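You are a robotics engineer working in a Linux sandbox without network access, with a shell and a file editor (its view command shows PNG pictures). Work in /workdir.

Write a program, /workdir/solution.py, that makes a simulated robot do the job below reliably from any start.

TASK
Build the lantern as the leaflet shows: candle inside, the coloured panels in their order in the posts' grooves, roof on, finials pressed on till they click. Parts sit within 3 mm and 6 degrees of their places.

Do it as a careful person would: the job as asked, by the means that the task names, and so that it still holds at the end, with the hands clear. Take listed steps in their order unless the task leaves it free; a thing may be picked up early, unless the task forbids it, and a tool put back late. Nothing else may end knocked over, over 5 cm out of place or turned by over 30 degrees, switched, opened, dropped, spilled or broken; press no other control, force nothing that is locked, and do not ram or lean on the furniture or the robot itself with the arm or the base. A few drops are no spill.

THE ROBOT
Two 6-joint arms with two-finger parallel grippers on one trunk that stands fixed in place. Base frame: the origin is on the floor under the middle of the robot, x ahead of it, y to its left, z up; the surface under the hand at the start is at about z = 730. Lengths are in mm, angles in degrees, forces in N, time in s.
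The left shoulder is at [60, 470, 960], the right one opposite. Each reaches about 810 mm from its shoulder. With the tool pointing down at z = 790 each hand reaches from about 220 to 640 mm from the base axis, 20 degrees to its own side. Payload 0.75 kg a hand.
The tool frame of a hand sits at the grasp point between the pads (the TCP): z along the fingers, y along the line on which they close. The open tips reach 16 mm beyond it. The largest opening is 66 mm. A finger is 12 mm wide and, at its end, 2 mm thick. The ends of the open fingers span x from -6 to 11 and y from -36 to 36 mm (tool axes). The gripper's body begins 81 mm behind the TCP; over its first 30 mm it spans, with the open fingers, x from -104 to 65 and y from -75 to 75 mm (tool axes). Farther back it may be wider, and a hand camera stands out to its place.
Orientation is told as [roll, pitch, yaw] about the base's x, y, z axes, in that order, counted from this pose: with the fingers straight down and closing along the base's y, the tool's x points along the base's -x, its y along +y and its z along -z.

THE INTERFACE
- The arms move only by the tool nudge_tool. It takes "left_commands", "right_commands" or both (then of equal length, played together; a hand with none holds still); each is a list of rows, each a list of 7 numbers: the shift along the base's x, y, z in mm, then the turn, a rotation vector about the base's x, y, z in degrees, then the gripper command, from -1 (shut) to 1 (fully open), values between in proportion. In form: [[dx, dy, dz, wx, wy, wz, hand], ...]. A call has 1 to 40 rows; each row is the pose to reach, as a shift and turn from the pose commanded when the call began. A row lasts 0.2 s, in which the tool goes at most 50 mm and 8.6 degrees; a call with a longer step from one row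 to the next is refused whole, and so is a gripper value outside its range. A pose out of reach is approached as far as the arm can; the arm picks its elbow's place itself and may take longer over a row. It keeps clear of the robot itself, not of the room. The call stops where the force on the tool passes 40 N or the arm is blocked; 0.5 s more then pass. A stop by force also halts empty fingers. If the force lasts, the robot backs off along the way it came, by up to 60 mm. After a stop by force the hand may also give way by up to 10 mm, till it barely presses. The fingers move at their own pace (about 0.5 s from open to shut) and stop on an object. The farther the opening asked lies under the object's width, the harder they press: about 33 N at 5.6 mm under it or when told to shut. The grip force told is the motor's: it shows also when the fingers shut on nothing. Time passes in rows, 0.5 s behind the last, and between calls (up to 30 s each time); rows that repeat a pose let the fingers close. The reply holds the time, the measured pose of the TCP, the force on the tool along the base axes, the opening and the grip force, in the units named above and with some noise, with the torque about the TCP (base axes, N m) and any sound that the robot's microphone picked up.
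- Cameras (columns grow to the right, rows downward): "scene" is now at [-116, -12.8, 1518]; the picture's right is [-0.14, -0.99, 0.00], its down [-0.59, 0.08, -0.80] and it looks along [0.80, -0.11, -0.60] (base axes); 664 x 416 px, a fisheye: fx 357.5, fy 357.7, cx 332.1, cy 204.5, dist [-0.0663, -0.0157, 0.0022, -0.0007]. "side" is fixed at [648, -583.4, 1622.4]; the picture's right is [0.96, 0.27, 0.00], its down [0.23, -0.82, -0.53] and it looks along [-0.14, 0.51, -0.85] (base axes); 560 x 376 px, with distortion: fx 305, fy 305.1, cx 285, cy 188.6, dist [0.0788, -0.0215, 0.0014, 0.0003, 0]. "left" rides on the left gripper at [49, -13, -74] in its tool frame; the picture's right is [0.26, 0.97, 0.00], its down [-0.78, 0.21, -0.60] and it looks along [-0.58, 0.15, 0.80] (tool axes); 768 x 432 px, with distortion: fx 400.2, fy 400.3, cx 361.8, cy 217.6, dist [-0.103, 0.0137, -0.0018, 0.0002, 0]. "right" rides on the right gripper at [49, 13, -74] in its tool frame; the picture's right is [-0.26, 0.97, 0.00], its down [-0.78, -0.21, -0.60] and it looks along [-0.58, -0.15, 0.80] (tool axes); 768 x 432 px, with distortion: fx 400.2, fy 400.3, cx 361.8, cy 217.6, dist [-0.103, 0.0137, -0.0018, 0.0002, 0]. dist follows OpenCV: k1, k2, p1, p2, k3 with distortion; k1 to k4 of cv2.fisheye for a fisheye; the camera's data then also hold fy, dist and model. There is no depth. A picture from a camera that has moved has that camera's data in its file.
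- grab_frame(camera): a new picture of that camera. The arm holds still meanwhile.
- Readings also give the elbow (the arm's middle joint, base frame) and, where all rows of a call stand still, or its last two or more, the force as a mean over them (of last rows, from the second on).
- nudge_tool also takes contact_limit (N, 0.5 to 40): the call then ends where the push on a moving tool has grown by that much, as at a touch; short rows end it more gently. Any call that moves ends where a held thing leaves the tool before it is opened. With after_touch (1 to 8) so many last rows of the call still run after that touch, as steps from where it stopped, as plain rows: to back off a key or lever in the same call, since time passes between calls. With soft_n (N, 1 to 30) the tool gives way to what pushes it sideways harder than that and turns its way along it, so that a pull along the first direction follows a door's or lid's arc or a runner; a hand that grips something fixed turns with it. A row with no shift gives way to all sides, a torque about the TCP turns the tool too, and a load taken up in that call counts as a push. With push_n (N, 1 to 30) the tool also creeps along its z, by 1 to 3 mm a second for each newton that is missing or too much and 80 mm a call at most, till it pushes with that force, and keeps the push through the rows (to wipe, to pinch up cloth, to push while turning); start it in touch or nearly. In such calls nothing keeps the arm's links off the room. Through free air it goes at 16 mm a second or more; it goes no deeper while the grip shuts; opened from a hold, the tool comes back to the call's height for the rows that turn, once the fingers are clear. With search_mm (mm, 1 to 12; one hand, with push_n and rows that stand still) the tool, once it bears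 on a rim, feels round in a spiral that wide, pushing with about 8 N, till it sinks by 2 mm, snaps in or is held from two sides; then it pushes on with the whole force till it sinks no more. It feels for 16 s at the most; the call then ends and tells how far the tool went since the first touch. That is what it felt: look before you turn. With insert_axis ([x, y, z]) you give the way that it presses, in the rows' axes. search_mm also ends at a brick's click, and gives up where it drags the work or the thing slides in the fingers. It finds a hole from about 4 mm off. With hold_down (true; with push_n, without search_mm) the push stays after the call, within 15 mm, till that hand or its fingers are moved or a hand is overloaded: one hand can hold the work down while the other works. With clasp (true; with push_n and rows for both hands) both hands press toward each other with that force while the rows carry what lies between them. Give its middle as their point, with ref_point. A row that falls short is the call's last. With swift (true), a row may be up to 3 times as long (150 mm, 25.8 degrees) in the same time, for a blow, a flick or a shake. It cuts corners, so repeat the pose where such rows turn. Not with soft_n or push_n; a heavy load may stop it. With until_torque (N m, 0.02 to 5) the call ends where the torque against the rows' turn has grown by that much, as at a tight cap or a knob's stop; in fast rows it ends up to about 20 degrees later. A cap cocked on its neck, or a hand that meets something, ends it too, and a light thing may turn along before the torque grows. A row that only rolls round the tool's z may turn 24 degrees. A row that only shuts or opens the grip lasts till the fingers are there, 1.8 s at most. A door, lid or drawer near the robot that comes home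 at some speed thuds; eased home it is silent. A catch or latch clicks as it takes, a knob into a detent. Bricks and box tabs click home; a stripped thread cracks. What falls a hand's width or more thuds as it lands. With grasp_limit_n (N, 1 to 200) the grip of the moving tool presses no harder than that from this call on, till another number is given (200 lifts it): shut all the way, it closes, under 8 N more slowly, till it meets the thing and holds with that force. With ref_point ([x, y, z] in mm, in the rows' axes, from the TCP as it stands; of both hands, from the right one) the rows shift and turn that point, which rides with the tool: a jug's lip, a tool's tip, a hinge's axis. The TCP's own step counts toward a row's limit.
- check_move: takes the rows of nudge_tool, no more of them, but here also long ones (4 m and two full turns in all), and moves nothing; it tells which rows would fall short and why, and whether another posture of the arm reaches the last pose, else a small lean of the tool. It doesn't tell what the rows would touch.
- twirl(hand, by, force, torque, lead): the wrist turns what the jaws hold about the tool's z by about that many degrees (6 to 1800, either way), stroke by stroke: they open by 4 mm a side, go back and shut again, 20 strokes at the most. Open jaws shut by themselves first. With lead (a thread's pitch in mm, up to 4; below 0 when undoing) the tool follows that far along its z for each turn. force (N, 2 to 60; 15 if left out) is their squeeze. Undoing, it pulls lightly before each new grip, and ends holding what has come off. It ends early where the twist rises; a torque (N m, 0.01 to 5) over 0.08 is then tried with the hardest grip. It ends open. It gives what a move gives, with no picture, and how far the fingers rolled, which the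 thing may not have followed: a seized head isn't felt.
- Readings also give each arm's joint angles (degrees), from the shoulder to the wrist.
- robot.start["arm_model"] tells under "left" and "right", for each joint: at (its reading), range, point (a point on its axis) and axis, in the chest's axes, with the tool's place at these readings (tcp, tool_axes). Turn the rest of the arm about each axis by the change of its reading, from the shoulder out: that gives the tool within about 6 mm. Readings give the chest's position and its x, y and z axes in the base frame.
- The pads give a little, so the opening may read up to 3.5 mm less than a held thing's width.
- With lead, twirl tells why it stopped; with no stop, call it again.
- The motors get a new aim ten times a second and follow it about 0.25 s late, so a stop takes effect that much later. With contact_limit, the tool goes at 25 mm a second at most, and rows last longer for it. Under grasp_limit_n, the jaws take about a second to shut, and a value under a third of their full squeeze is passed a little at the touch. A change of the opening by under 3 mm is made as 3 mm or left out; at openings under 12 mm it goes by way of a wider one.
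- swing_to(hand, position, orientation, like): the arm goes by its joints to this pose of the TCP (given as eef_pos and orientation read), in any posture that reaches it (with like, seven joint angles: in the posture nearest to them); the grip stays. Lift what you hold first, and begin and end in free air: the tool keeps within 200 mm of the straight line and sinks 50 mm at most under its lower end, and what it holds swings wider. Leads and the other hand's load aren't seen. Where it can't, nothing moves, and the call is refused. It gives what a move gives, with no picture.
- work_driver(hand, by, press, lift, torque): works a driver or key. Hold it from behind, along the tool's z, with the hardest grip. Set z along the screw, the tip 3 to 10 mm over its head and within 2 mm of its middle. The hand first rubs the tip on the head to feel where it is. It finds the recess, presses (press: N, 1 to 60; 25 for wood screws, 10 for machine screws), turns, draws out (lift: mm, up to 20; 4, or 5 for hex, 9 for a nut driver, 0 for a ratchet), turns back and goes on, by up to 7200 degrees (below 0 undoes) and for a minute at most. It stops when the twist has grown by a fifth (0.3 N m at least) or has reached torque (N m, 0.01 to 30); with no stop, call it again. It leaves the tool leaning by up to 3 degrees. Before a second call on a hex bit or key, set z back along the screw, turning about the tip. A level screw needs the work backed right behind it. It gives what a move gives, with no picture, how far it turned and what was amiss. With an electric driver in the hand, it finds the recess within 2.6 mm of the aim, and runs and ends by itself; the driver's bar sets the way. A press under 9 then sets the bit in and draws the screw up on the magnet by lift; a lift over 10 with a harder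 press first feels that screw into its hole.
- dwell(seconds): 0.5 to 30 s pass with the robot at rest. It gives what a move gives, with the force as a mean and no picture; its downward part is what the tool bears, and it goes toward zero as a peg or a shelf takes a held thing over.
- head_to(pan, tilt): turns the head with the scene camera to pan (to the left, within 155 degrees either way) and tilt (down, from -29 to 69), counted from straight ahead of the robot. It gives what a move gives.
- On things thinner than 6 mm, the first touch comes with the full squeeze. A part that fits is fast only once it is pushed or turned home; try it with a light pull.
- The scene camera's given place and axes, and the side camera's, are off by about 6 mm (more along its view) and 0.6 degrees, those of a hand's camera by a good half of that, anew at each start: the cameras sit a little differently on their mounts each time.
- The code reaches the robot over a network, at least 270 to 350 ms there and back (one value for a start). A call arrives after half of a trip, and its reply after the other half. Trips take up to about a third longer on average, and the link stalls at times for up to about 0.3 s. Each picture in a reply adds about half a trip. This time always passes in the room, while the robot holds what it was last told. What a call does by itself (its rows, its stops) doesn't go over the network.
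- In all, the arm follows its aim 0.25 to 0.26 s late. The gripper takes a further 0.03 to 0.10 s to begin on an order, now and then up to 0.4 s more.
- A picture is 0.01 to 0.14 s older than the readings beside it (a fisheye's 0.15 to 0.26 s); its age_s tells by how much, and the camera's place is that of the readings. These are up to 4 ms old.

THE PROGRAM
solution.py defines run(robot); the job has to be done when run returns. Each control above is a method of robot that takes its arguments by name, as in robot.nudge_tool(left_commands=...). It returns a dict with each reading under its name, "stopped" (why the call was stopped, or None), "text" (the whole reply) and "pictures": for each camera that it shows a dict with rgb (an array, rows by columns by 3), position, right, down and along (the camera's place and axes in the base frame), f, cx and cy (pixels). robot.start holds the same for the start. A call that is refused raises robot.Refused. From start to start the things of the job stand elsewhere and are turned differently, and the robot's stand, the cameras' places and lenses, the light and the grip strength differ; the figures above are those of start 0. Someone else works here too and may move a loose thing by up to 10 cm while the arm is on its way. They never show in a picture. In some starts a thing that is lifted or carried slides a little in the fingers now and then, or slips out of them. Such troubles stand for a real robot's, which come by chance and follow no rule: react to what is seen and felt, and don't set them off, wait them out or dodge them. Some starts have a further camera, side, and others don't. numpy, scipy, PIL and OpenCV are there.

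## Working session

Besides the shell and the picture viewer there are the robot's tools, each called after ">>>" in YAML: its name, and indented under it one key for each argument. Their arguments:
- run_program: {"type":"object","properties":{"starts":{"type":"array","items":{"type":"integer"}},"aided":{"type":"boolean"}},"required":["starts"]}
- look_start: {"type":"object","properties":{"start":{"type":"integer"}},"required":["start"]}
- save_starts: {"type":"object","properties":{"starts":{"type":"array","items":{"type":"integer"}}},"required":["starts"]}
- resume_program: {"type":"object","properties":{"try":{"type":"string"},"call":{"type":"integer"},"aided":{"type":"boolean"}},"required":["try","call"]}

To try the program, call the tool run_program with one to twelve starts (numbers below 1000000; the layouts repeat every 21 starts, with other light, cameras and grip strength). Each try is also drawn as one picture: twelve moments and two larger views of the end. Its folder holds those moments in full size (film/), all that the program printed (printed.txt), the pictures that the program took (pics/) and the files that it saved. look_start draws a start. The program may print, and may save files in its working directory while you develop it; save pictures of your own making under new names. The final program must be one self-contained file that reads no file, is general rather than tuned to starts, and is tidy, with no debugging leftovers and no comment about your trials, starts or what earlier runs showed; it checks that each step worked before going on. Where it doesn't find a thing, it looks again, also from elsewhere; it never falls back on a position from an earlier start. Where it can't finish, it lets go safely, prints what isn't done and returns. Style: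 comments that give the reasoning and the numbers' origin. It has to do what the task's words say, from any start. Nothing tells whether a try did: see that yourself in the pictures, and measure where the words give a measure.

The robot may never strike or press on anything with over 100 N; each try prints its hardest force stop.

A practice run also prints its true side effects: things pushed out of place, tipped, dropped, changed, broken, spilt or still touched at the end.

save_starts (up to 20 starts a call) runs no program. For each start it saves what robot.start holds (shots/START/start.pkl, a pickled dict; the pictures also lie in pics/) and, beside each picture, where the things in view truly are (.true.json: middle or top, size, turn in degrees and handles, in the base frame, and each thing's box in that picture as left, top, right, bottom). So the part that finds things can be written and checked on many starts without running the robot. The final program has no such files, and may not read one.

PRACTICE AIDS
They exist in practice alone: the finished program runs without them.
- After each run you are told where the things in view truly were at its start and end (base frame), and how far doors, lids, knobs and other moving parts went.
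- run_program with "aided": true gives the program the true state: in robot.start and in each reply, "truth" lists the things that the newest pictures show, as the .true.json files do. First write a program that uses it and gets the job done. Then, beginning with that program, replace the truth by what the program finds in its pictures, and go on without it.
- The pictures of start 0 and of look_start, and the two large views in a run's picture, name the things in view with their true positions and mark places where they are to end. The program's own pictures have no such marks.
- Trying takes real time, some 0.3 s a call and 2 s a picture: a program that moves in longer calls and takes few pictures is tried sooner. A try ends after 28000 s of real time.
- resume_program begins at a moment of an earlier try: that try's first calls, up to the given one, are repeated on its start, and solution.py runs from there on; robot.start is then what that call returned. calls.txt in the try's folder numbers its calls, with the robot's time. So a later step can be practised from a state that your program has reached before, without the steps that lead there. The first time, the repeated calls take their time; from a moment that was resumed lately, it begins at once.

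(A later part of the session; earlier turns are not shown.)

```bash
cd /workdir && cat src/p5_rig.py; cat dev.py; cat show.py
```

```text
# ---------------------------------------------------------------------------
# The robot with what it knows: looking, and getting about without touching
# ---------------------------------------------------------------------------

TABLE = 730
LOW = TABLE + 22   # trays and racks reach about this high; they are not mapped, but kept above
FAR, SIDE = 660, 620   # the work lies within these; beyond stand walls and the leaflet, which leans back
DECK_FRONT, DECK_TOP = 168, 840   # the slab that carries the arms
DECK = Shape(50).box((-400, DECK_FRONT), (-600, 600), (700, DECK_TOP), PLAIN)


class Rig:
    def __init__(self, robot):
        self.robot, self.reply, self.belief = robot, robot.start, Belief()
        self.left, self.right = self.arms = [Arm(self, "left"), Arm(self, "right")]
        self.head = Frame(self.belief, sigmas=(4, 4, 7, 0.4, 0.4, 0.4))   # the scene camera, as the task gives it
        self.parts = []
        # Where a part may stand, 4 mm apart. The first overview cuts this down to the table.
        self.spots = np.array(list(itertools.product(range(DECK_FRONT, FAR, 4), range(-SIDE, SIDE, 4), [0.0])))
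        self.surveyed = False
        self.clicks = 0   # catches heard to take, less those heard to let go

    def call(self, control, **arguments):
        self.reply = getattr(self.robot, control)(**arguments)
        heard = str(self.reply.get("heard"))
        self.clicks += heard.count("snap") + heard.count("click") - heard.count("pop")
        for arm in self.arms:
            arm.refresh()

    def other(self, arm):
        return self.right if arm is self.left else self.left

    def borne(self, frame):
        """The parts in this hand, or on this part."""
        return [part for part in self.parts if part.parent is frame]

    def bodies(self, but=()):
        """Shapes and frames of both hands and of all parts whose places are known."""
        hands = [(hand_shape(round(arm.opening)), arm) for arm in self.arms]
        return [(s, f) for s, f in hands + [(p.shape, p) for p in self.parts if p.known()] if f not in but]

    # -- looking

    def picture(self, arm):
        view = View(self.robot.grab_frame(camera=arm.side)["pictures"][arm.side])
        arm.refresh(view.told @ inv(arm.camera.nominal))   # it may have crept since the last reading
        view.camera = arm.camera
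        if not arm.mounted and arm.opening > OPEN - 3:
            arm.mounted = self.see(view, arm, finger_edges(arm.opening))
        return view

    def overview(self, pan=0):
        self.call("head_to", pan=pan, tilt=46)
        view = View(self.robot.grab_frame(camera="scene")["pictures"]["scene"])
        view.camera, self.head.nominal = self.head, view.told
        return view

    def cover(self, view, frame):
        """Tell the view what may hide this frame's shape."""
        eye = inv(view.camera.world())
        view.cover = [(s, eye @ f.world()) for s, f in self.bodies([frame])] + [(DECK, eye)]

    def see(self, view, frame, shape=None, least=0.5):
        """Fit a part in the picture and learn from it: True if it is there, False if not, None if out of sight."""
        shape = shape or frame.shape
        self.cover(view, frame)
        if len(view.edges(shape, inv(view.camera.world()) @ frame.world())[0]) < 20:
            return None
        expected, J, spread = self.belief.relative(view.camera, frame)
        T, information, found, surprise = match(view, shape, expected, spread)
        if found < least or surprise > 5:
            return False
        self.belief.update(J, spread, untwist(inv(expected) @ T), information)
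        return True

    def seek(self, views, part, wider, about=np.eye(4)):
        """The same over several pictures. A part that fits in none is sought again with more doubt."""
        seen = {self.see(view, part) for view in views} - {None}
        if seen == {False}:
            part.doubt(wider, about)
            seen = {self.see(view, part, least=0.6) for view in views} - {None}
        return max(seen, default=None)

    def look(self, arm, *parts):
        view = self.picture(arm)
        return [self.see(view, part) for part in parts]

    def face(self, arm, points, distance, lean, liking, subjects=()):
        """Bring the open hand to a place from which the points are in plain sight.

        liking(yaw) ranks the directions; distance and lean are kept as well as may be."""
        points = np.atleast_2d(points)
        eye, room = arm.camera.local()[:3, 3], Room(self, arm, OPEN)
        # The ray that passes between the fingertips, where the picture is widest.
        ray = unit((-0.47, -eye[1] / 100, 0.88))
        cover = [(s, inv(f.world())) for s, f in self.bodies([arm, *subjects])] + [(DECK, np.eye(4))]
        options = itertools.product(range(-180, 180, 15), range(-10, 55, 10), range(distance, distance + 161, 40))
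        best = np.inf, None
        for cost, yaw, tip, far in sorted((liking(y) + abs(t - lean) / 30 + (f - distance) / 80, y, t, f) for y, t, f in options):
            if cost > best[0]:
                break
            T = hand_pose((0, 0, 0), yaw, tip)
            T = shift(*points.mean(0) - apply(T, eye + far * ray)) @ T
            if reachable(T, arm.sign, 12) and room.left(T) > 25:
                cost += 4 * np.any([s.hides(apply(W @ T, eye), apply(W, points)) for s, W in cover], 0).mean()
                if cost < best[0] and route(room, arm, T)[0] > 0.8:
                    best = cost, T
        if best[1] is None:
            raise Trouble(f"the {arm.side} hand has no place to look from")
        self.travel(arm, best[1], OPEN)

    # -- getting about

    def travel(self, arm, goal, opening=None):
        """Go to a pose in free air, and have the fingers this far open there."""
        if opening and opening < arm.opening - 3:
            arm.open(opening)
        room = Room(self, arm, arm.opening)
        while (left := room.left(arm.world())) < 8:   # fingers that are still among the parts rise straight out
            up = shift(z=20) @ arm.world()
            if room.left(up) < left - 2 or not reachable(up, arm.sign):
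                break
            arm.follow(up, 5, touching=True)
        ease, path = route(room, arm, goal)
        if ease < 0.4:
            raise Trouble(f"the {arm.side} hand has no free way")
        first, last = arm.q - inverse(arm.world(), arm.sign), inverse(arm.to_read(goal), arm.sign) - path[-1]
        arm.drive([q + first + (last - first) * (k + 1) / len(path) for k, q in enumerate(path)])
        if opening and opening > arm.opening + 3:
            arm.open(opening)

    def rest(self, *arms):
        for arm in arms:
            if norm(arm.world()[:3, 3] - rest_pose(arm)[:3, 3]) > 30:
                self.travel(arm, rest_pose(arm))


def rest_pose(arm):
    """Beside the work and above all parts, out of the head camera's way."""
    return hand_pose((305, 420 * arm.sign, 1030), -10 * arm.sign)


def raised(T, height, sign):
    """T lifted to this height at least, and drawn toward the shoulder as far as its reach demands."""
    T = shift(z=max(0, height - T[2, 3])) @ T
    w = wrist(T) - shoulder(sign)
    most = np.sqrt(max(REACH ** 2 - w[2] ** 2, 0))
    return shift(*unit(w[:2]) * min(0, most - norm(w[:2]))) @ T


def route(room, arm, goal):
    """The simplest roomy way, or else the least tight: its share of the room wanted, and its joint angles."""
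    start, outward = arm.world(), shift(y=130 * arm.sign)
    ends = [(T[:3, 3], room.left(T)) for T in (start, goal)]
    detours = [], [outward @ start], [outward @ goal], [outward @ start, outward @ goal], [rest_pose(arm)]
    best = -np.inf, None
    for via, height in itertools.product(detours, (0, 860, 920, 980, 1040, 1100)):
        stops = [start] + [raised(T, height, arm.sign) for T in [start] + via + [goal]] + [goal]
        path, ease = joint_path([inverse(T, arm.sign) for T in stops], arm.sign), 1
        for q in path:
            T = forward(q, arm.sign)[0]
            # On its way the arm trails by a centimetre or two; near the ends there may be less room.
            wanted = np.clip(min(left - 3 + 0.15 * norm(T[:3, 3] - p) for p, left in ends), 2, 25)
            leaning = min(JOINT_LOW[1], arm.q[1]) - q[1]
            ease = min(ease, room.left(T) / wanted, 2 - leaning / 3)
            if ease < best[0]:
                break
        if ease == 1:
            return ease, path
        if ease > best[0] + 0.04:
            best = ease, path
    return best


def joint_path(stops, sign):
    """Joint angles through the stops, in steps of 30 mm or 6 degrees at most."""
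    path = []
    for a, b in zip(stops, stops[1:]):
        d = offset(forward(a, sign)[0], forward(b, sign)[0])
        n = int(np.ceil(max(norm(d[:3]) / 30, norm(d[3:]) / 6, np.abs(b - a).max() / 7) - 1e-3))
        path += [a + (b - a) * (k + 1) / n for k in range(n)]
    return path or stops[-1:]


class Room:
    """Tells how far a hand, with what it holds, would be from everything else."""

    def __init__(self, rig, arm, opening, ignore=(), hands=True):
        held = rig.borne(arm)
        self.own = [(hand_shape(round(opening)), np.eye(4))] + [(p.shape, p.local()) for p in held if p not in ignore]
        others = rig.bodies([arm, *held, *ignore] + ([] if hands else rig.arms))
        self.cloud = np.vstack([np.zeros((0, 3))] + [apply(f.world(), s.cloud()) for s, f in others])
        self.wrist = wrist(rig.other(arm).world()) if hands else np.full(3, np.inf)

    def left(self, T, floor=LOW):
        room = min(norm(wrist(T) - self.wrist) - 140, SIDE - abs(wrist(T)[1]))
        for shape, local in self.own:
            x, y, z = apply(T @ local, shape.corners).T
            room = min(room, shape.distance(apply(inv(T @ local), self.cloud)), z.min() - floor + 10,
                       np.maximum(x - DECK_FRONT, z - DECK_TOP - 20).min(), (FAR + (z - TABLE) / 2 - x).min(),
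                       SIDE - np.abs(y).max())
        return room


# ===== development hooks (not part of the final program) =====
import pickle, time, traceback, re, io, sys
np.set_printoptions(suppress=True, linewidth=200, precision=2)
DEV = dict(calls=[], pics=[], marks=[], truth={}, n=0, lines=[], job=None, shapes={}, keep=[])
def log(*a): DEV['lines'].append(' '.join(map(str, a)))
_print = print
def print(*a): _print(*a); log('>>', *a, '(call %d)' % DEV['n'])
def strip(r): return {k: v for k, v in r.items() if k not in ('pictures', 'text', 'arm_model')}
class Recorder:
    def __init__(s, robot):
        s._r = robot; s.start = robot.start; s.Refused = robot.Refused; s.note(robot.start)
    def note(s, r):
        if r.get('truth'): DEV['truth'] = r['truth']
    def __getattr__(s, name):
        def call(**kw):
            DEV['n'] += 1
            r = getattr(s._r, name)(**kw); s.note(r)
            DEV['calls'].append(dict(n=DEV['n'], name=name, kw=kw, r=strip(r)))
            if name == 'grab_frame': DEV['raw'] = r['pictures'][kw['camera']]; DEV['rawtruth'] = r.get('truth')
            if r.get('heard') or r.get('stopped'): log('   [call %d]' % DEV['n'], 'heard', r.get('heard'), 'stopped', r.get('stopped'))
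            return r
        return call
KINDS = 'BASE HOLDER CANDLE POST PANEL ROOF FINIAL ASTRIDE'.split()
SPOTS = np.array(list(itertools.product(range(DECK_FRONT, FAR, 4), range(-560, 420, 4), [0.0])))
class _Pk(pickle.Pickler):
    def persistent_id(s, o):
        if isinstance(o, Recorder): return 'robot'
        if isinstance(o, np.ndarray) and o.ndim == 3 and o.dtype == np.uint8: return 'rgb'
        if isinstance(o, type) and globals().get(o.__name__) is o and o.__module__ == Rig.__module__: return ('class', o.__name__)
        if isinstance(o, np.ndarray) and o.ndim == 2 and len(o) > 9000 and o.shape[1] == 3: return 'spots'
        if isinstance(o, Shape): return ('shape', DEV['shapes'].get(id(o)))
        if isinstance(o, Kind): return ('kind', [k for k in KINDS if globals()[k] is o][0])
class _Un(pickle.Unpickler):
    def persistent_load(s, k):
        if k == 'robot': return s.robot
        if k == 'rgb': return None
        if k == 'spots': return SPOTS
        return None if k[1] is None else eval(re.sub(r'post_shape.*', 'post_shape()', k[1]))
    def find_class(s, m, n): return globals()[n] if n in globals() and not m.startswith(('numpy', 'builtins', 'collections')) else super().find_class(m, n)
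for _n in [n for n in list(globals()) if n.endswith('_shape') and n != 'hand_shape']:
    @functools.lru_cache(None)
    def _w(*a, _f=globals()[_n], _n=_n, **k):
        s = _f(*a, **k); DEV['shapes'][id(s)] = '%s(*%r, **%r)' % (_n, a, k); DEV['keep'].append(s); return s
    globals()[_n] = _w
def freeze(o):
    import zlib; f = io.BytesIO(); _Pk(f).dump(o); return zlib.compress(f.getvalue(), 1)
def thaw(b, robot=None):
    import zlib; u = _Un(io.BytesIO(zlib.decompress(b) if b[:1] == b'x' else b)); u.robot = robot; return u.load()
def _hook():
    see, match0 = Rig.see, match
    def logged(self, v):
        if hasattr(v, 'log') or DEV.get('raw') is None: return v
        raw = DEV['raw']
        v.log = dict(n=DEV['n'], i=len(DEV['pics']), state=freeze(self), png=cv2.imencode('.png', raw['rgb'])[1], meta={k: x for k, x in raw.items() if k != 'rgb'}, fits=[], truth=DEV.get('rawtruth'),
                     cam=[n for n, c in (('left', self.left.camera), ('right', self.right.camera)) if c is v.camera] or ['scene'])
        DEV['pics'].append(v.log); return v
    for n in 'picture', 'overview': setattr(Rig, n, lambda self, *a, _f=getattr(Rig, n), **k: logged(self, _f(self, *a, **k)))
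    def match2(view, shape, expected, spread, *a, **k):
        t = time.process_time(); r = match0(view, shape, expected, spread, *a, **k)
        DEV['last'] = dict(expected=expected, spread=spread, T=r[0], info=r[1], found=r[2], surprise=r[3], more=r[4:], dt=time.process_time() - t,
            uv0=view.pixels(apply(expected, view.edges(shape, expected)[0])).astype(np.float32), uv=view.pixels(apply(r[0], view.edges(shape, r[0])[0])).astype(np.float32))
        return r
    def see2(self, view, frame, *a, **k):
        logged(self, view); DEV['last'] = None; r = see(self, view, frame, *a, **k); d = DEV['last']; name = getattr(frame, 'name', 'fingers'); i = view.log['i'] if hasattr(view, 'log') else -1
        if d and hasattr(view, 'log'): view.log['fits'].append(dict(d, name=name, ok=r))
        if d: log('   pic %d %s: %s found %.2f surprise %.1f n %d move %s %s' % (i, name, r, d['found'], d['surprise'], len(d['uv']), untwist(inv(d['expected']) @ d['T']).round(1), np.round(d['more'], 2) if d['more'] else ''))
        else: log('   pic %d %s: not in view' % (i, name))
        return r
    Rig.see = see2; globals()['match'] = match2
    def reporting(n, f):
        def g(self, *a, **k):
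            r = f(self, *a, **k)
            log('  ', n, 'off', offset(self.goal(), self.part.world()).round(1), 'h %.1f a %.1f' % (self.height(), self.aside()), 'F', self.arm.force, 'call', DEV['n']); return r
        return g
    for n in 'look', 'steer', 'rub', 'peck', 'watch': setattr(Fitting, n, reporting(n, getattr(Fitting, n)))
    plan, nxt, holds, press0, grip0 = Job.plan, Job.next_step, Seat.holds, press, grip
    def plan2(self, parts, seats):
        t = time.process_time(); part, seat, arm, grasp, spin = r = plan(self, parts, seats)
        log('  plan', part.name, part.at().round(), '->', seat.place()[:3, 3].round(), arm.side, 'lean %.0f' % tilt(grasp @ DOWN), 'pads', (grasp @ PADS)[:3, 3].round(), 'yaws', round(heading(-(part.world() @ grasp)[:3, 0])), round(heading(-(seat.place() @ turn(z=spin) @ grasp)[:3, 0])), '%.1fs' % (time.process_time() - t)); return r
    def nxt2(self):
        r = nxt(self); f = getattr(r, 'func', r); text = f.__name__ + ' ' + (self.fitting.part.name if self.fitting else r.args[0][0].name if hasattr(r, 'args') else '') if r else 'done'
        if not DEV['marks'] or DEV['marks'][-1]['n'] != DEV['n']: mark(self, text)
        return r
    def holds2(self, part): log('  RESULT', part.name, np.round(self.error(part), 1)); return holds(self, part)
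    def press2(rig, finial):
        n = len(DEV['calls']); press0(rig, finial); C = [c['r'] for c in DEV['calls'][n:] if c['name'] == 'nudge_tool']
        F = [max(c['left_contact_force'][2], c['right_contact_force'][2]) for c in C]; log('  PRESS', np.round(F[-18:]).astype(int), 'clicks', rig.clicks); DEV.setdefault('press', []).append(round(max(F)))
    def grip2(rig, arm, part, grasp):
        try: grip0(rig, arm, part, grasp)
        finally: log('  grip', arm.opening, rig.reply[arm.side + '_finger_force'], 'call', DEV['n'])
    best0, place0, grooves0 = Search.best, Search.place, read_grooves
    def best2(self, p): r = best0(self, p); DEV['score'] = DEV.get('score', []) + [(p.name, round(float(r[0]), 2))]; return r
    def against(p):
        T = [t for t in DEV['truth'] if t['name'].endswith(p.name)]
        if not T: return p.at().round()
        t = min(T, key=lambda t: norm(p.at()[:2] - t['centre'][:2])); return '%s err %s yaw %.0f true %s tilt %s' % (p.at().round(), (p.at(*p.shape.middle()) - t['centre']).round(), heading(p.world()[:3, 0]), t.get('yaw'), t.get('tilt'))
    def place2(self, parts):
        DEV['score'] = []; lost = [p for p in parts if p.lost]; place0(self, parts)
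        for p in lost: log('  SEARCH pic', len(DEV['pics']) - 1, p.name, 'lost' if p.lost else against(p), [s for n, s in DEV['score'] if n == p.name])
    def grooves2(rig, p): grooves0(rig, p); log('  GROOVES', against(p))
    Search.best, Search.place = best2, place2; globals()['read_grooves'] = grooves2
    Job.plan, Job.next_step, Seat.holds = plan2, nxt2, holds2; globals().update(press=press2, grip=grip2)
_hook()
def mark(job, text):
    f = job.fitting; rest = {k: v for k, v in vars(job).items() if k not in ('seats', 'fitting')}
    state = freeze((rest, [s.part for s in job.seats], f and (f.arm, f.part, job.seats.index(f.seat), f.spin)))
    DEV['marks'].append(dict(n=DEV['n'], text=text, state=state)); log('== call %d t %.0f: %s' % (DEV['n'], job.rig.reply['time'], text))
def revive(m, robot=None):
    rest, parts, f = thaw(m['state'], robot); job = Job.__new__(Job); vars(job).update(rest); job.seats = lantern(job.base)
    for s, p in zip(job.seats, parts): s.part = p
    job.fitting = f and Fitting(job.rig, f[0], f[1], job.seats[f[2]], f[3]); return job
def resume(robot, folder, n):
    job = revive([m for m in pickle.load(open('/workdir/runs/%s/log.pkl' % folder, 'rb'))['marks'] if m['n'] == n][-1], robot)
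    DEV['n'] = n; job.rig.reply = robot.start
    for arm in job.rig.arms: arm.refresh()
    return job
FROM = None; _run = run
def run(robot):
    t = time.process_time(); robot = Recorder(robot)
    try:
        if FROM:
            job = resume(robot, *FROM); Job.__init__ = lambda self, robot: vars(self).update(vars(job))
            rest = Rig.rest; Rig.rest = lambda *a: setattr(Rig, 'rest', rest)
        globals().get('main', _run)(robot)
    except BaseException: text = traceback.format_exc(); log(text); _print(text[-200:])
    pickle.dump({k: DEV[k] for k in ('calls', 'pics', 'marks')}, open('log.pkl', 'wb')); open('dev.txt', 'w').write('\n'.join(DEV['lines']) + '\n')
    _print('cpu %.0f s, %d pictures, last: %s, press %s' % (time.process_time() - t, len(DEV['pics']), DEV['marks'] and DEV['marks'][-1]['text'], DEV.get('press')))
def true_pose(t):
    foot = t['foot_top_z'][0] + (TENON if 'post' in t['name'] else 0)
    return shift(*t['centre'][:2], foot) @ turn(z=(t['yaw'] + 45) % 90 - 45 if 'base' in t['name'] else t['yaw'])
"show.py run i j k ... [-b x0,y0,x1,y1] [-k scale] [-n cols] [-r raw]"
import sys,glob,pickle,numpy as np,cv2
from tl import sheet
def load(run): return pickle.load(open(glob.glob(f'/workdir/runs/{run}*/log.pkl')[0],'rb'))
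def rgb(p): return cv2.imdecode(p['png'],1)
def draw(p,i='',k=1,box=None,raw=False,gamma=.7,exp=True):
    im=rgb(p); h,w=im.shape[:2]; hand=p['cam'][0]!='scene'
    f=(lambda uv:[w-1,h-1]-uv) if hand else (lambda uv:uv)
    if hand: im=im[::-1,::-1]
    if box=='auto':
        U=np.vstack([f(d['uv']) for d in p['fits'] if d['name']!='fingers']); box=(*np.maximum(U.min(0)-20,0).astype(int),*np.minimum(U.max(0)+20,[w,h]).astype(int))
    box=box or (0,0,w,h)
    im=cv2.resize((255*(im[box[1]:box[3],box[0]:box[2]]/255.)**gamma).astype(np.uint8),None,fx=k,fy=k,interpolation=cv2.INTER_CUBIC if k>=1 else cv2.INTER_AREA)
    for d in [] if raw else p['fits']:
        for key,c in ([('uv0',(0,120,255))] if exp and not d['ok'] else [])+[('uv',(0,255,0) if d['ok'] else (255,0,0))]:
            for u,v in (f(d[key])-box[:2]+.5)*k: cv2.circle(im,(int(u*16),int(v*16)),10,c,-1,cv2.LINE_AA,4)
    cv2.putText(im,f"{i} c{p['n']} {p['cam'][0]}",(4,14),0,.5,(0,255,255)); return im
if __name__=='__main__':
    import argparse; a=argparse.ArgumentParser(); a.add_argument('run'); a.add_argument('i',nargs='+',type=int); a.add_argument('-b'); a.add_argument('-k',type=float,default=1); a.add_argument('-n',type=int,default=2); a.add_argument('-r',action='store_true'); a.add_argument('-o',default='a'); a=a.parse_args()
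    P=load(a.run)['pics']; box=a.b if a.b in(None,'auto') else tuple(map(int,a.b.split(',')))
    sheet([draw(P[i],i,a.k,box,a.r) for i in a.i],min(a.n,len(a.i)),f'/workdir/v/{a.o}.png')
```

```bash
cd /workdir && ls runs/030_start118 runs/030_start118/film; cat runs/030_start118/printed.txt | head -30; grep -n 'set_in\|take\|Trouble\|recover' runs/030_start118/dev.txt | head -70 | cut -c1-140
```

```text
runs/030_start118:
calls.txt
dev.txt
film
film.png
log.pkl
pics
printed.txt
solution.py

runs/030_start118/film:
00_0s.png
01_59s.png
02_116s.png
03_182s.png
04_295s.png
05_457s.png
06_640s.png
07_839s.png
08_1035s.png
09_1273s.png
10_1496s.png
11_1616s.png
Trouble: the red panel sticks
Trouble: the right hand has no free way
Trouble: the base is not where it was
Trouble: the red panel is not where it was
Trouble: the red panel is not where it was
Trouble: the red panel is not where it was
Trouble: the red panel is not where it was
Trouble: the red panel is not where it was
Not done: a red panel is not in place; a roof is not in place; a finial is not in place; a finial is not in place; a finial is not in place; a finial is not in place; not all finials have clicked
cpu 185 s, 186 pictures, last: take red panel, press None
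29:== call 45 t 98: take holder
34:== call 58 t 120: set_in holder
66:== call 87 t 167: take candle
73:== call 101 t 192: set_in candle
110:== call 127 t 235: take post
124:== call 157 t 322: set_in post
274:== call 288 t 575: take post
283:== call 309 t 608: set_in post
318:== call 338 t 667: take post
325:== call 353 t 691: set_in post
369:== call 390 t 756: take post
374:== call 406 t 781: set_in post
418:== call 446 t 856: take blue panel
426:== call 457 t 876: set_in blue panel
502:== call 507 t 967: take green panel
508:== call 529 t 1000: set_in green panel
583:== call 573 t 1078: take yellow panel
589:== call 588 t 1103: set_in yellow panel
659:== call 635 t 1188: take red panel
664:== call 653 t 1217: set_in red panel
756:>> Trouble: the red panel sticks (call 699)
757:== call 699 t 1293: set_in red panel
758:== call 700 t 1302: set_in red panel
759:>> Trouble: the right hand has no free way (call 705)
760:== call 705 t 1313: set_in red panel
761:== call 706 t 1316: set_in red panel
769:>> Trouble: the base is not where it was (call 710)
770:== call 710 t 1332: set_in red panel
771:== call 711 t 1334: set_in red panel
902:>> Trouble: the red panel is not where it was (call 800)
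903:== call 800 t 1488: take red panel
910:>> Trouble: the red panel is not where it was (call 815)
911:== call 815 t 1522: take red panel
918:>> Trouble: the red panel is not where it was (call 830)
919:== call 830 t 1556: take red panel
925:>> Trouble: the red panel is not where it was (call 843)
926:== call 843 t 1587: take red panel
931:>> Trouble: the red panel is not where it was (call 854)
932:== call 854 t 1611: take red panel
```

```bash
cd /workdir && sed -n 583,772p runs/030_start118/dev.txt | cut -c1-150
```

```text
== call 573 t 1078: take yellow panel
  plan yellow panel [ 467. -275.  735.] -> [315. -56. 752.] right lean 0 pads [ 0.  0. 97.] yaws 90 1 0.0s
   pic 126 yellow panel: True found 0.84 surprise 2.0 n 365 move [ 0.7  0.3  1.7 -0.3 -0.3 -0.1] 
   pic 126 red panel: True found 0.83 surprise 1.5 n 212 move [-1.   0.4 -0.4  0.   0.2 -0. ] 
   pic 127 yellow panel: True found 0.86 surprise 0.7 n 216 move [-0.1  1.4  0.   0.1 -0.  -0. ] 
  grip 2.9 33.3 call 587
== call 588 t 1103: set_in yellow panel
   watch off [  5.8   5.2 153.9   0.6  -2.2  -0.9] h 155.7 a 8.3 F [5.2 6.7 2.2] call 590
   pic 128 base: True found 0.90 surprise 0.7 n 29 move [-0.9  0.5  0.   0.   0.  -0.2] 
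   pic 128 post: True found 0.67 surprise 2.2 n 385 move [-0.   0.2  0.8  0.6  0.9 -0.2] 
   pic 128 post: True found 0.96 surprise 1.3 n 250 move [ 0.9 -0.3 -0.   0.5  0.1  0.6] 
   pic 128 yellow panel: True found 0.96 surprise 1.2 n 250 move [-1.6 -0.1  0.7  0.1 -0.6  0.1] 
   look off [  3.9   4.2 154.3   0.7  -2.8  -2.4] h 156.5 a 7.3 F [5.2 6.7 2.2] call 591
   pic 129 base: True found 0.96 surprise 0.8 n 26 move [-0.2  0.1 -0.   0.   0.  -0.1] 
   pic 129 post: True found 0.71 surprise 1.5 n 385 move [-0.1 -0.   0.3 -0.1  0.1 -0.3] 
   pic 129 post: True found 0.96 surprise 1.0 n 250 move [ 0.4 -0.3  0.  -0.1 -0.2  0.1] 
   pic 129 yellow panel: True found 0.87 surprise 1.9 n 279 move [ 2.7 -1.2 -0.9 -0.2 -0.2  0.4] 
   look off [  3.5  -1.7 143.   -0.6  -0.3   0.4] h 143.2 a 4.0 F [-5.  -9.  -4.1] call 594
   pic 130 base: True found 1.00 surprise 1.5 n 25 move [-0.3  0.1 -0.2  0.   0.  -0.1] 
   pic 130 post: True found 0.69 surprise 0.8 n 352 move [ 0.  -0.1  0.1 -0.1  0.   0. ] 
   pic 130 post: True found 0.91 surprise 1.1 n 251 move [ 0.3 -0.1 -0.1 -0.  -0.1  0. ] 
   pic 130 yellow panel: True found 0.85 surprise 0.7 n 295 move [-0.7  0.3 -0.1  0.1  0.2 -0. ] 
   look off [ -0.8   0.6 120.4   0.4  -0.   -0.2] h 120.4 a 1.1 F [ 6.4 10.3  1.5] call 601
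   watch off [ -1.6   0.4 121.4   0.6  -0.   -0.1] h 121.4 a 1.7 F [ 2.8  5.1 -0.5] call 603
   pic 131 base: True found 0.83 surprise 0.5 n 28 move [ 0.3  0.3 -0.1  0.1 -0.   0.1] 
   pic 131 post: True found 0.88 surprise 1.7 n 248 move [ 0.6  0.2  0.5 -0.4  0.1  0.3] 
   pic 131 post: True found 0.79 surprise 2.4 n 356 move [-0.8  0.9  0.7 -0.  -0.  -0. ] 
   pic 131 yellow panel: True found 0.78 surprise 1.5 n 334 move [-0.2 -0.2  0.3 -0.2  0.5 -0.2] 
   look off [ -1.5  -0.2 121.4   0.5   0.3  -0.1] h 121.6 a 1.5 F [ 2.8  5.1 -0.5] call 604
   steer off [ -0.9  -0.8 119.4   0.1   0.4   0.2] h 119.7 a 1.3 F [-3.8 -5.8 -1.3] call 605
   steer off [  0.5  -0.5 117.5  -0.1  -0.1  -0.3] h 117.5 a 0.9 F [-1.2 -2.1  1.3] call 606
   steer off [  0.2   0.9 117.1  -0.   -0.2  -0.3] h 117.3 a 1.1 F [1.2 1.8 1.9] call 607
   steer off [  0.1   0.3 116.5  -0.1  -0.2  -0.3] h 116.7 a 0.5 F [1.7 2.6 1.7] call 608
   steer off [  0.2   0.6 115.2  -0.   -0.2  -0.3] h 115.4 a 0.9 F [1.1 1.4 2.7] call 609
   steer off [ -0.4  -0.3 111.   -0.1  -0.1  -0.3] h 111.0 a 0.7 F [1.9 3.3 2.6] call 610
   steer off [  0.2   0.1 108.3  -0.   -0.2  -0.4] h 108.5 a 0.5 F [2.5 2.3 2.1] call 611
   peck off [  0.2   0.1 108.3  -0.   -0.2  -0.4] h 108.5 a 0.5 F [2.5 2.3 2.1] call 611
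   pic 132 base: True found 0.85 surprise 0.3 n 24 move [-0.1  0.1  0.   0.   0.   0.2] 
   pic 132 post: True found 0.86 surprise 0.6 n 236 move [ 0.1 -0.   0.1  0.1  0.3 -0.2] 
   pic 132 post: True found 0.81 surprise 0.7 n 344 move [-0.1 -0.  -0.2 -0.1 -0.   0.2] 
   pic 132 yellow panel: True found 0.84 surprise 0.8 n 331 move [ 0.   0.4 -0.5  0.  -0.  -0.2] 
   look off [  0.2  -0.1 107.9  -0.   -0.2  -0.8] h 108.0 a 0.8 F [2.5 2.3 2.1] call 612
   steer off [ 1.   0.1 97.8  0.  -0.1 -0.1] h 97.9 a 1.0 F [1.2 1.3 3.3] call 613
   steer off [ 0.5 -0.8 90.8  0.  -0.  -0.1] h 90.8 a 1.1 F [0.8 2.3 3.3] call 614
   steer off [-1.   1.  82.3  0.1 -0.  -0.3] h 82.4 a 1.6 F [1.5 2.1 3.2] call 615
   pic 133 base: True found 0.92 surprise 0.3 n 24 move [-0.2  0.   0.   0.   0.   0.1] 
   pic 133 post: True found 0.88 surprise 1.5 n 237 move [ 0.3  0.1  0.2 -0.1  0.1 -1.6] 
   pic 133 post: True found 0.78 surprise 0.9 n 303 move [ 0.  -0.4 -0.2 -0.3 -0.4  0.2] 
   pic 133 yellow panel: True found 0.85 surprise 0.5 n 296 move [ 0.2 -0.1  0.1 -0.  -0.2 -0.2] 
   look off [-0.6  0.8 82.5  0.  -0.2 -0.6] h 82.6 a 1.4 F [1.5 2.1 3.2] call 616
   steer off [-1.3  0.5 73.6 -0.1 -0.1 -0.1] h 73.7 a 1.4 F [0.3 1.7 2.5] call 617
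   steer off [ 0.1 -0.7 63.6 -0.1 -0.1 -0.2] h 63.7 a 0.8 F [0.7 2.6 3.1] call 618
   steer off [ 0.2 -0.5 55.4  0.  -0.2 -0.2] h 55.5 a 0.7 F [1.4 2.1 2. ] call 619
   pic 134 base: True found 0.89 surprise 0.3 n 25 move [-0.  -0.2  0.   0.   0.   0. ] 
   pic 134 post: True found 0.88 surprise 1.3 n 238 move [ 0.2  0.2  0.2  0.1  0.1 -1.2] 
   pic 134 post: True found 0.74 surprise 0.9 n 299 move [-0.1 -0.2 -0.1  0.5  0.2  0.5] 
   pic 134 yellow panel: True found 0.77 surprise 0.7 n 241 move [-0.1 -0.5 -0.7 -0.1  0.  -0.2] 
   look off [ 0.3 -0.9 54.7 -0.1 -0.1 -0.4] h 54.8 a 1.3 F [1.4 2.1 2. ] call 620
   steer off [ 0.2 -0.3 44.9 -0.1 -0.  -0.6] h 45.0 a 0.8 F [2.1 1.3 2.1] call 621
   steer off [-0.4 -0.1 37.  -0.2  0.1 -0.2] h 37.0 a 0.5 F [0.9 2.4 3.4] call 622
   steer off [-0.2  0.6 27.2 -0.1  0.1 -0.2] h 27.3 a 0.8 F [0.5 1.3 3. ] call 623
   pic 135 base: True found 0.88 surprise 0.3 n 26 move [ 0.1 -0.1  0.   0.   0.   0.1] 
   pic 135 post: True found 0.83 surprise 1.0 n 238 move [ 0.3  0.1  0.2  0.   0.3 -0.9] 
   pic 135 post: True found 0.74 surprise 1.0 n 250 move [ 0.  -0.2 -0.2 -0.2  0.1  1. ] 
   pic 135 yellow panel: True found 0.79 surprise 1.1 n 163 move [-0.1 -1.7  0.4 -0.8  0.2 -0.1] 
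   look off [-0.4 -1.3 27.6 -0.9  0.4 -0.5] h 27.9 a 1.7 F [0.5 1.3 3. ] call 624
   steer off [ 0.9 -1.1 19.2 -0.3 -0.  -0.1] h 19.3 a 1.5 F [5.1 6.3 0.4] call 625
   steer off [-1.1 -1.4 10.   0.1 -0.4 -0.1] h 10.3 a 1.9 F [ 4.6  6.9 -0.8] call 626
   steer off [-1.3 -2.   7.3  0.1  0.   0.4] h 7.3 a 2.6 F [-3.7 -7.2  0.3] call 627
   steer off [-0.3 -0.5  3.3  0.   0.2  0.3] h 3.5 a 0.7 F [-5.3 -9.2 -0.1] call 628
   steer off [ 1.7  1.4 -0.4  0.2  0.   0.1] h -0.3 a 2.3 F [-0.6  0.4  3. ] call 629
   pic 136 base: True found 0.92 surprise 0.7 n 25 move [0.2 0.1 0.  0.  0.  0.5] 
   pic 136 post: True found 0.86 surprise 3.1 n 242 move [ 0.  -0.2  0.1  0.  -0.1  1.8] 
   pic 136 post: False found 0.80 surprise 5.2 n 286 move [-0.3  2.6 -0.   0.1 -0.2 -1.2] 
   pic 136 yellow panel: True found 0.84 surprise 1.2 n 129 move [-0.7  0.8 -0.4 -0.6 -0.  -1.1] 
  RESULT yellow panel [ 0.8 -1.2  1. ]
== call 635 t 1188: take red panel
  plan red panel [ 555. -274.  735.] -> [264.  -6. 753.] right lean 0 pads [ 0.  0. 97.] yaws 90 91 0.0s
   pic 137 red panel: True found 0.87 surprise 1.3 n 331 move [-0.4  2.1  0.3  0.2  0.1  0. ] 
   pic 138 red panel: True found 0.87 surprise 0.8 n 215 move [ 0.2  0.8  0.  -0.2 -0.   0.2] 
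  grip 2.9 33.5 call 652
== call 653 t 1217: set_in red panel
   watch off [  4.9   5.9 154.    1.2  -0.6  -0.8] h 155.0 a 8.0 F [4.1 8.6 2.7] call 655
   pic 139 base: True found 0.85 surprise 1.0 n 161 move [ 0.9  0.6  0.1  0.  -0.  -0.8] 
   pic 139 post: True found 0.89 surprise 1.2 n 333 move [-0.8  0.3  0.2  0.5  0.4 -0.4] 
   pic 139 post: True found 0.89 surprise 1.3 n 230 move [ 0.   0.5 -0.2 -0.7  0.  -0.3] 
   pic 139 red panel: True found 0.83 surprise 1.5 n 259 move [-0.1 -0.3 -0.2  0.  -0.  -1. ] 
   look off [  3.6   5.2 153.9   1.2  -0.6  -0.3] h 154.8 a 6.5 F [4.1 8.6 2.7] call 656
   pic 140 base: True found 0.86 surprise 1.0 n 160 move [ 0.1  0.1  0.1  0.  -0.   0. ] 
   pic 140 post: True found 0.91 surprise 1.3 n 333 move [ 0.   0.1  0.1  0.   0.  -0. ] 
   pic 140 post: True found 0.86 surprise 0.8 n 229 move [ 0.1  0.4 -0.1  0.1 -0.  -0. ] 
   pic 140 red panel: True found 0.77 surprise 1.2 n 294 move [-0.5  0.  -0.5 -0.2  0.1 -0. ] 
   look off [ -0.6  -1.  143.4  -0.   -0.3  -0.1] h 143.5 a 1.2 F [ 5.1 12.4  2.3] call 658
   pic 141 base: True found 0.82 surprise 1.0 n 159 move [ 0.1 -0.1  0.2 -0.  -0.  -0. ] 
   pic 141 post: True found 0.87 surprise 1.0 n 323 move [-0.1  0.  -0.   0.1  0.  -0.1] 
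   pic 141 post: True found 0.83 surprise 1.3 n 229 move [-0.   0.3 -0.   0.  -0.   0. ] 
   pic 141 red panel: True found 0.76 surprise 0.9 n 315 move [ 0.5 -0.1  0.5 -0.1 -0.2  0.1] 
   look off [ -1.4   0.  121.4   0.2   0.    0.1] h 121.6 a 1.6 F [1.2 3.8 2.5] call 663
   watch off [ -1.1  -0.7 119.4   0.1   0.1   0.1] h 119.5 a 1.4 F [-0.4 -0.6  0.7] call 665
   pic 142 base: not in view
   pic 142 post: True found 0.77 surprise 2.3 n 146 move [-0.7 -0.6  0.6 -0.3 -0.5 -0.4] 
   pic 142 post: True found 0.85 surprise 1.7 n 157 move [ 0.8 -1.2 -0.2 -0.1 -0.2  0.3] 
   pic 142 red panel: True found 0.91 surprise 3.4 n 299 move [ 0.2 -1.3  0.1  0.  -0.1  0.8] 
   look off [  0.3  -1.2 119.2   0.1   0.1   0.9] h 119.2 a 1.5 F [-0.4 -0.6  0.7] call 666
   steer off [ -0.3   0.  119.    0.2   0.1   0.3] h 119.1 a 0.5 F [ -3.9 -10.9  -2.8] call 667
   steer off [ -0.1   0.2 118.9   0.2  -0.    0.3] h 119.1 a 0.4 F [0.2 1.3 2.1] call 668
   steer off [ -0.1   0.2 117.    0.2  -0.    0.3] h 117.2 a 0.4 F [2.4 4.1 3.6] call 669
   steer off [  0.2   0.4 114.    0.2  -0.    0.3] h 114.2 a 0.6 F [1.7 4.8 3.1] call 670
   steer off [ -0.4  -1.1 109.9  -0.    0.    0.3] h 109.9 a 1.2 F [2.5 4.4 3. ] call 671
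   peck off [ -0.4  -1.1 109.9  -0.    0.    0.3] h 109.9 a 1.2 F [2.5 4.4 3. ] call 671
   pic 143 base: False found 0.43 surprise 1.1 n 23 move [ 1.   0.9 -0.1  0.1  0.   0.2] 
   pic 143 base: False found 0.48 surprise 1.3 n 22 move [ 1.6  1.5 -0.1  0.   0.  -0.4] 
   pic 143 post: True found 0.76 surprise 1.1 n 126 move [ 1.  -0.5 -0.1 -0.  -0.5 -0.6] 
   pic 143 post: True found 0.84 surprise 1.5 n 159 move [ 1.4 -1.8 -0.3 -0.2 -0.4  0. ] 
   pic 143 red panel: True found 0.91 surprise 0.9 n 283 move [ 0.3 -0.2  0.1  0.   0.2  0.2] 
   look off [  0.2   0.3 110.2  -0.2   0.1   0.3] h 110.3 a 0.5 F [2.5 4.4 3. ] call 672
   steer off [ -0.1   0.1 102.3  -0.3   0.1  -0.6] h 102.5 a 0.5 F [3.  6.  1.3] call 673
   steer off [-0.3 -0.4 92.4 -0.2  0.1 -0.6] h 92.5 a 0.8 F [1.5 5.4 2.4] call 674
   steer off [ 0.1  0.4 84.5  0.1 -0.  -0.6] h 84.6 a 0.7 F [1.6 3.4 2.7] call 675
   pic 144 base: False found 0.37 surprise 1.0 n 24 move [ 0.7  1.1 -0.1  0.   0.  -0.1] 
   pic 144 base: True found 0.70 surprise 2.4 n 35 move [-0.6 -2.4  0.2 -0.1 -0.   4.2] 
   pic 144 post: True found 0.65 surprise 3.1 n 95 move [-0.3  1.2 -0.2 -1.2 -1.6  0.1] 
   pic 144 post: True found 0.83 surprise 4.1 n 158 move [-1.6  1.6 -0.5 -0.6 -0.7 -3.7] 
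   pic 144 red panel: True found 0.86 surprise 0.8 n 214 move [-0.5  0.4  0.   0.1 -0.3  0.1] 
   look off [-0.1  3.  84.9  0.5  0.3 -3.4] h 85.2 a 4.0 F [1.6 3.4 2.7] call 676
   steer off [ 0.6  0.5 75.8  0.2 -0.  -0.2] h 76.0 a 0.9 F [ 4.8 10.5 -0.2] call 677
   steer off [ 0.4  0.2 67.6  0.5 -0.1 -0.1] h 67.9 a 0.6 F [3.6 9.1 1. ] call 678
   steer off [-0.7 -0.4 60.7  0.2 -0.2 -0. ] h 60.9 a 0.8 F [-0.3  0.8  2.7] call 679
   steer off [-0.6 -0.3 51.9  0.2 -0.2 -0. ] h 52.1 a 0.7 F [-0.2  1.4  2.5] call 680
   pic 145 base: True found 0.67 surprise 1.4 n 38 move [-0.6 -0.8  0.  -0.   0.   0.9] 
   pic 145 post: True found 0.65 surprise 1.9 n 98 move [ 0.1 -0.1  0.3  0.8  0.7  0.2] 
   pic 145 post: True found 0.76 surprise 3.0 n 160 move [-1.3  1.1 -0.4 -0.2 -0.1 -2.1] 
   pic 145 red panel: True found 0.82 surprise 0.8 n 156 move [ 0.3  0.9 -0.6  0.6 -0.1  0.1] 
   look off [-1.4  0.3 51.3  0.3  0.4 -0.5] h 51.6 a 1.8 F [-0.2  1.4  2.5] call 681
   steer off [-1.   0.1 41.6  0.1  0.3 -0.2] h 41.7 a 1.2 F [-0.2 -1.4  1. ] call 682
   steer off [-0.7  0.7 35.2  0.1  0.2  0.1] h 35.3 a 1.0 F [-1.2  2.4  2.9] call 683
   steer off [-0.6  1.  26.1  0.2  0.2  0.2] h 26.3 a 1.2 F [-1.1  3.5  3.9] call 684
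   pic 146 base: True found 0.70 surprise 1.1 n 39 move [-0.2 -1.1  0.1 -0.   0.   0.4] 
   pic 146 post: True found 0.82 surprise 2.3 n 112 move [ 0.  -0.4  0.1  1.2  0.8 -0.8] 
   pic 146 post: True found 0.80 surprise 2.7 n 161 move [-1.6  0.6 -0.2 -0.1 -0.3 -1.9] 
   pic 146 red panel: True found 0.70 surprise 0.8 n 101 move [-0.3  1.1 -0.   0.5  0.3 -0.2] 
   look off [-1.8  0.9 26.  -0.   0.7 -0.4] h 26.0 a 2.3 F [-1.1  3.5  3.9] call 685
   steer off [-1.6 -0.2 16.6  0.   0.  -0. ] h 16.6 a 1.6 F [0.2 4.  4. ] call 686
   steer off [-0.6 -0.5 12.3 -0.2 -0.   0.1] h 12.5 a 0.8 F [-3.   0.2  5.1] call 687
   steer off [ 0.9  0.  10.8 -0.1 -0.1 -0. ] h 10.9 a 0.9 F [-1.9  0.9  8. ] call 688
   steer off [ 1.7  0.4  9.8  0.  -0.2  0. ] h 9.8 a 1.8 F [-1.4 -0.7 11. ] call 689
   pic 147 base: True found 0.67 surprise 1.4 n 40 move [-0.5 -1.2  0.1 -0.   0.   0.6] 
   pic 147 post: True found 0.69 surprise 0.9 n 76 move [-0.  -0.1  0.1  0.4 -0.1 -0.7] 
   pic 147 post: False found 0.74 surprise 7.1 n 188 move [-1.8  0.8  0.   0.5 -4.6 -1.1] 
   pic 147 post: True found 0.74 surprise 2.6 n 189 move [-1.   0.5  0.2  0.3 -5.1 -0.9] 
   pic 147 red panel: True found 0.80 surprise 2.0 n 79 move [ 0.3  2.5 -0.9  1.1 -0.4 -0.4] 
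   look off [-0.7  1.4  8.6  0.4  0.9 -0.8] h 8.9 a 1.9 F [-1.4 -0.7 11. ] call 690
   steer off [ 0.8  1.9  7.4  0.3  0.2 -0.6] h 7.7 a 2.3 F [0.2 6.  8.6] call 691
   steer off [ 1.   2.5  7.1  0.6 -0.4 -0.2] h 7.6 a 2.7 F [-1.1  4.6  8.3] call 692
   pic 148 base: True found 0.64 surprise 0.6 n 41 move [-0.3 -0.3  0.  -0.   0.   0.3] 
   pic 148 post: True found 0.77 surprise 1.2 n 98 move [-0.  -0.4  0.   0.9 -0.1 -0.3] 
   pic 148 post: True found 0.75 surprise 2.4 n 191 move [-1.   0.7  0.1  0.1 -1.2 -1.5] 
   pic 148 red panel: True found 0.63 surprise 2.0 n 79 move [ 3.6  1.1 -1.   0.4 -2.3 -0.2] 
   look off [-0.5  6.1  6.1  2.8  0.2 -0.4] h 8.4 a 6.1 F [-1.1  4.6  8.3] call 693
   steer off [-2.7  5.4  4.4  1.1  0.1  0.5] h 5.3 a 6.1 F [-5.3 -3.3 13.9] call 694
   steer off [-2.9  4.4  4.1  0.7  0.1  0.2] h 4.7 a 5.3 F [-4.6  1.5 15. ] call 695
   pic 149 base: True found 0.67 surprise 0.5 n 42 move [-0.1 -0.4  0.  -0.   0.   0.2] 
   pic 149 post: True found 0.75 surprise 2.8 n 143 move [-0.3 -0.5  0.1  2.2 -0.2  0.1] 
   pic 149 post: True found 0.73 surprise 2.2 n 192 move [-1.1  0.6  0.  -0.2 -0.8 -1.5] 
   pic 149 red panel: True found 0.69 surprise 2.1 n 71 move [-3.2  0.8  1.4  0.5  2.7 -0.2] 
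   look off [-3.2  1.2  5.3 -2.   0.4 -0. ] h 6.8 a 3.5 F [-4.6  1.5 15. ] call 696
   steer off [-0.7 -0.6  4.  -0.5 -0.4  0.1] h 4.4 a 0.9 F [-1.8 13.  13.7] call 697
   steer off [ 1.3 -0.2  3.6  0.1 -0.5  0. ] h 3.7 a 1.4 F [-2.3 10.6 17. ] call 698
   pic 150 base: True found 0.65 surprise 1.1 n 43 move [ 0.4 -1.   0.1 -0.   0.   0.3] 
   pic 150 post: True found 0.78 surprise 1.5 n 93 move [ 0.2 -0.6  0.1  0.4 -0.3 -1. ] 
   pic 150 post: True found 0.79 surprise 4.4 n 199 move [-1.2  0.1  0.2  0.1 -2.9 -1. ] 
   pic 150 red panel: True found 0.73 surprise 1.9 n 75 move [-1.1  2.4  0.1  1.3 -0.8  0.1] 
   look off [-1.4 -1.   3.6  0.8  0.8 -0.4] h 4.3 a 2.0 F [-2.3 10.6 17. ] call 699
>> Trouble: the red panel sticks (call 699)
== call 699 t 1293: set_in red panel
== call 700 t 1302: set_in red panel
>> Trouble: the right hand has no free way (call 705)
== call 705 t 1313: set_in red panel
== call 706 t 1316: set_in red panel
   watch off [ -7.   -7.9 151.1   0.3   0.5  -0.2] h 151.4 a 10.6 F [2.9 6.8 0.1] call 709
   pic 151 base: False found 0.06 surprise 2.0 n 91 move [-3.1 -1.3 -1.1 -0.   0.3  0.2] 
   pic 151 base: False found 0.07 surprise 2.5 n 93 move [-4.4  0.1 -2.   0.1  0.3  1.3] 
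   pic 151 post: False found 0.29 surprise 3.8 n 379 move [-4.1 -7.7  1.4 -0.2  0.1  1.2] 
   pic 151 post: False found 0.36 surprise 5.3 n 350 move [-9.6  1.5 -3.2  2.3 -6.9 -0.4] 
   pic 151 post: False found 0.33 surprise 3.0 n 186 move [ 5.9 -6.3 -1.3  1.1  0.6  4.9] 
   pic 151 post: False found 0.51 surprise 4.0 n 191 move [-3.2  2.9 -0.1  3.1  5.8  6.3] 
>> Trouble: the base is not where it was (call 710)
== call 710 t 1332: set_in red panel
== call 711 t 1334: set_in red panel
  SEARCH pic 152 base lost [-0.05]
```

```bash
cd /workdir && python3 show.py 030_start118 141 142 144 146 147 150 -n 2
```

```text
(no output)
```

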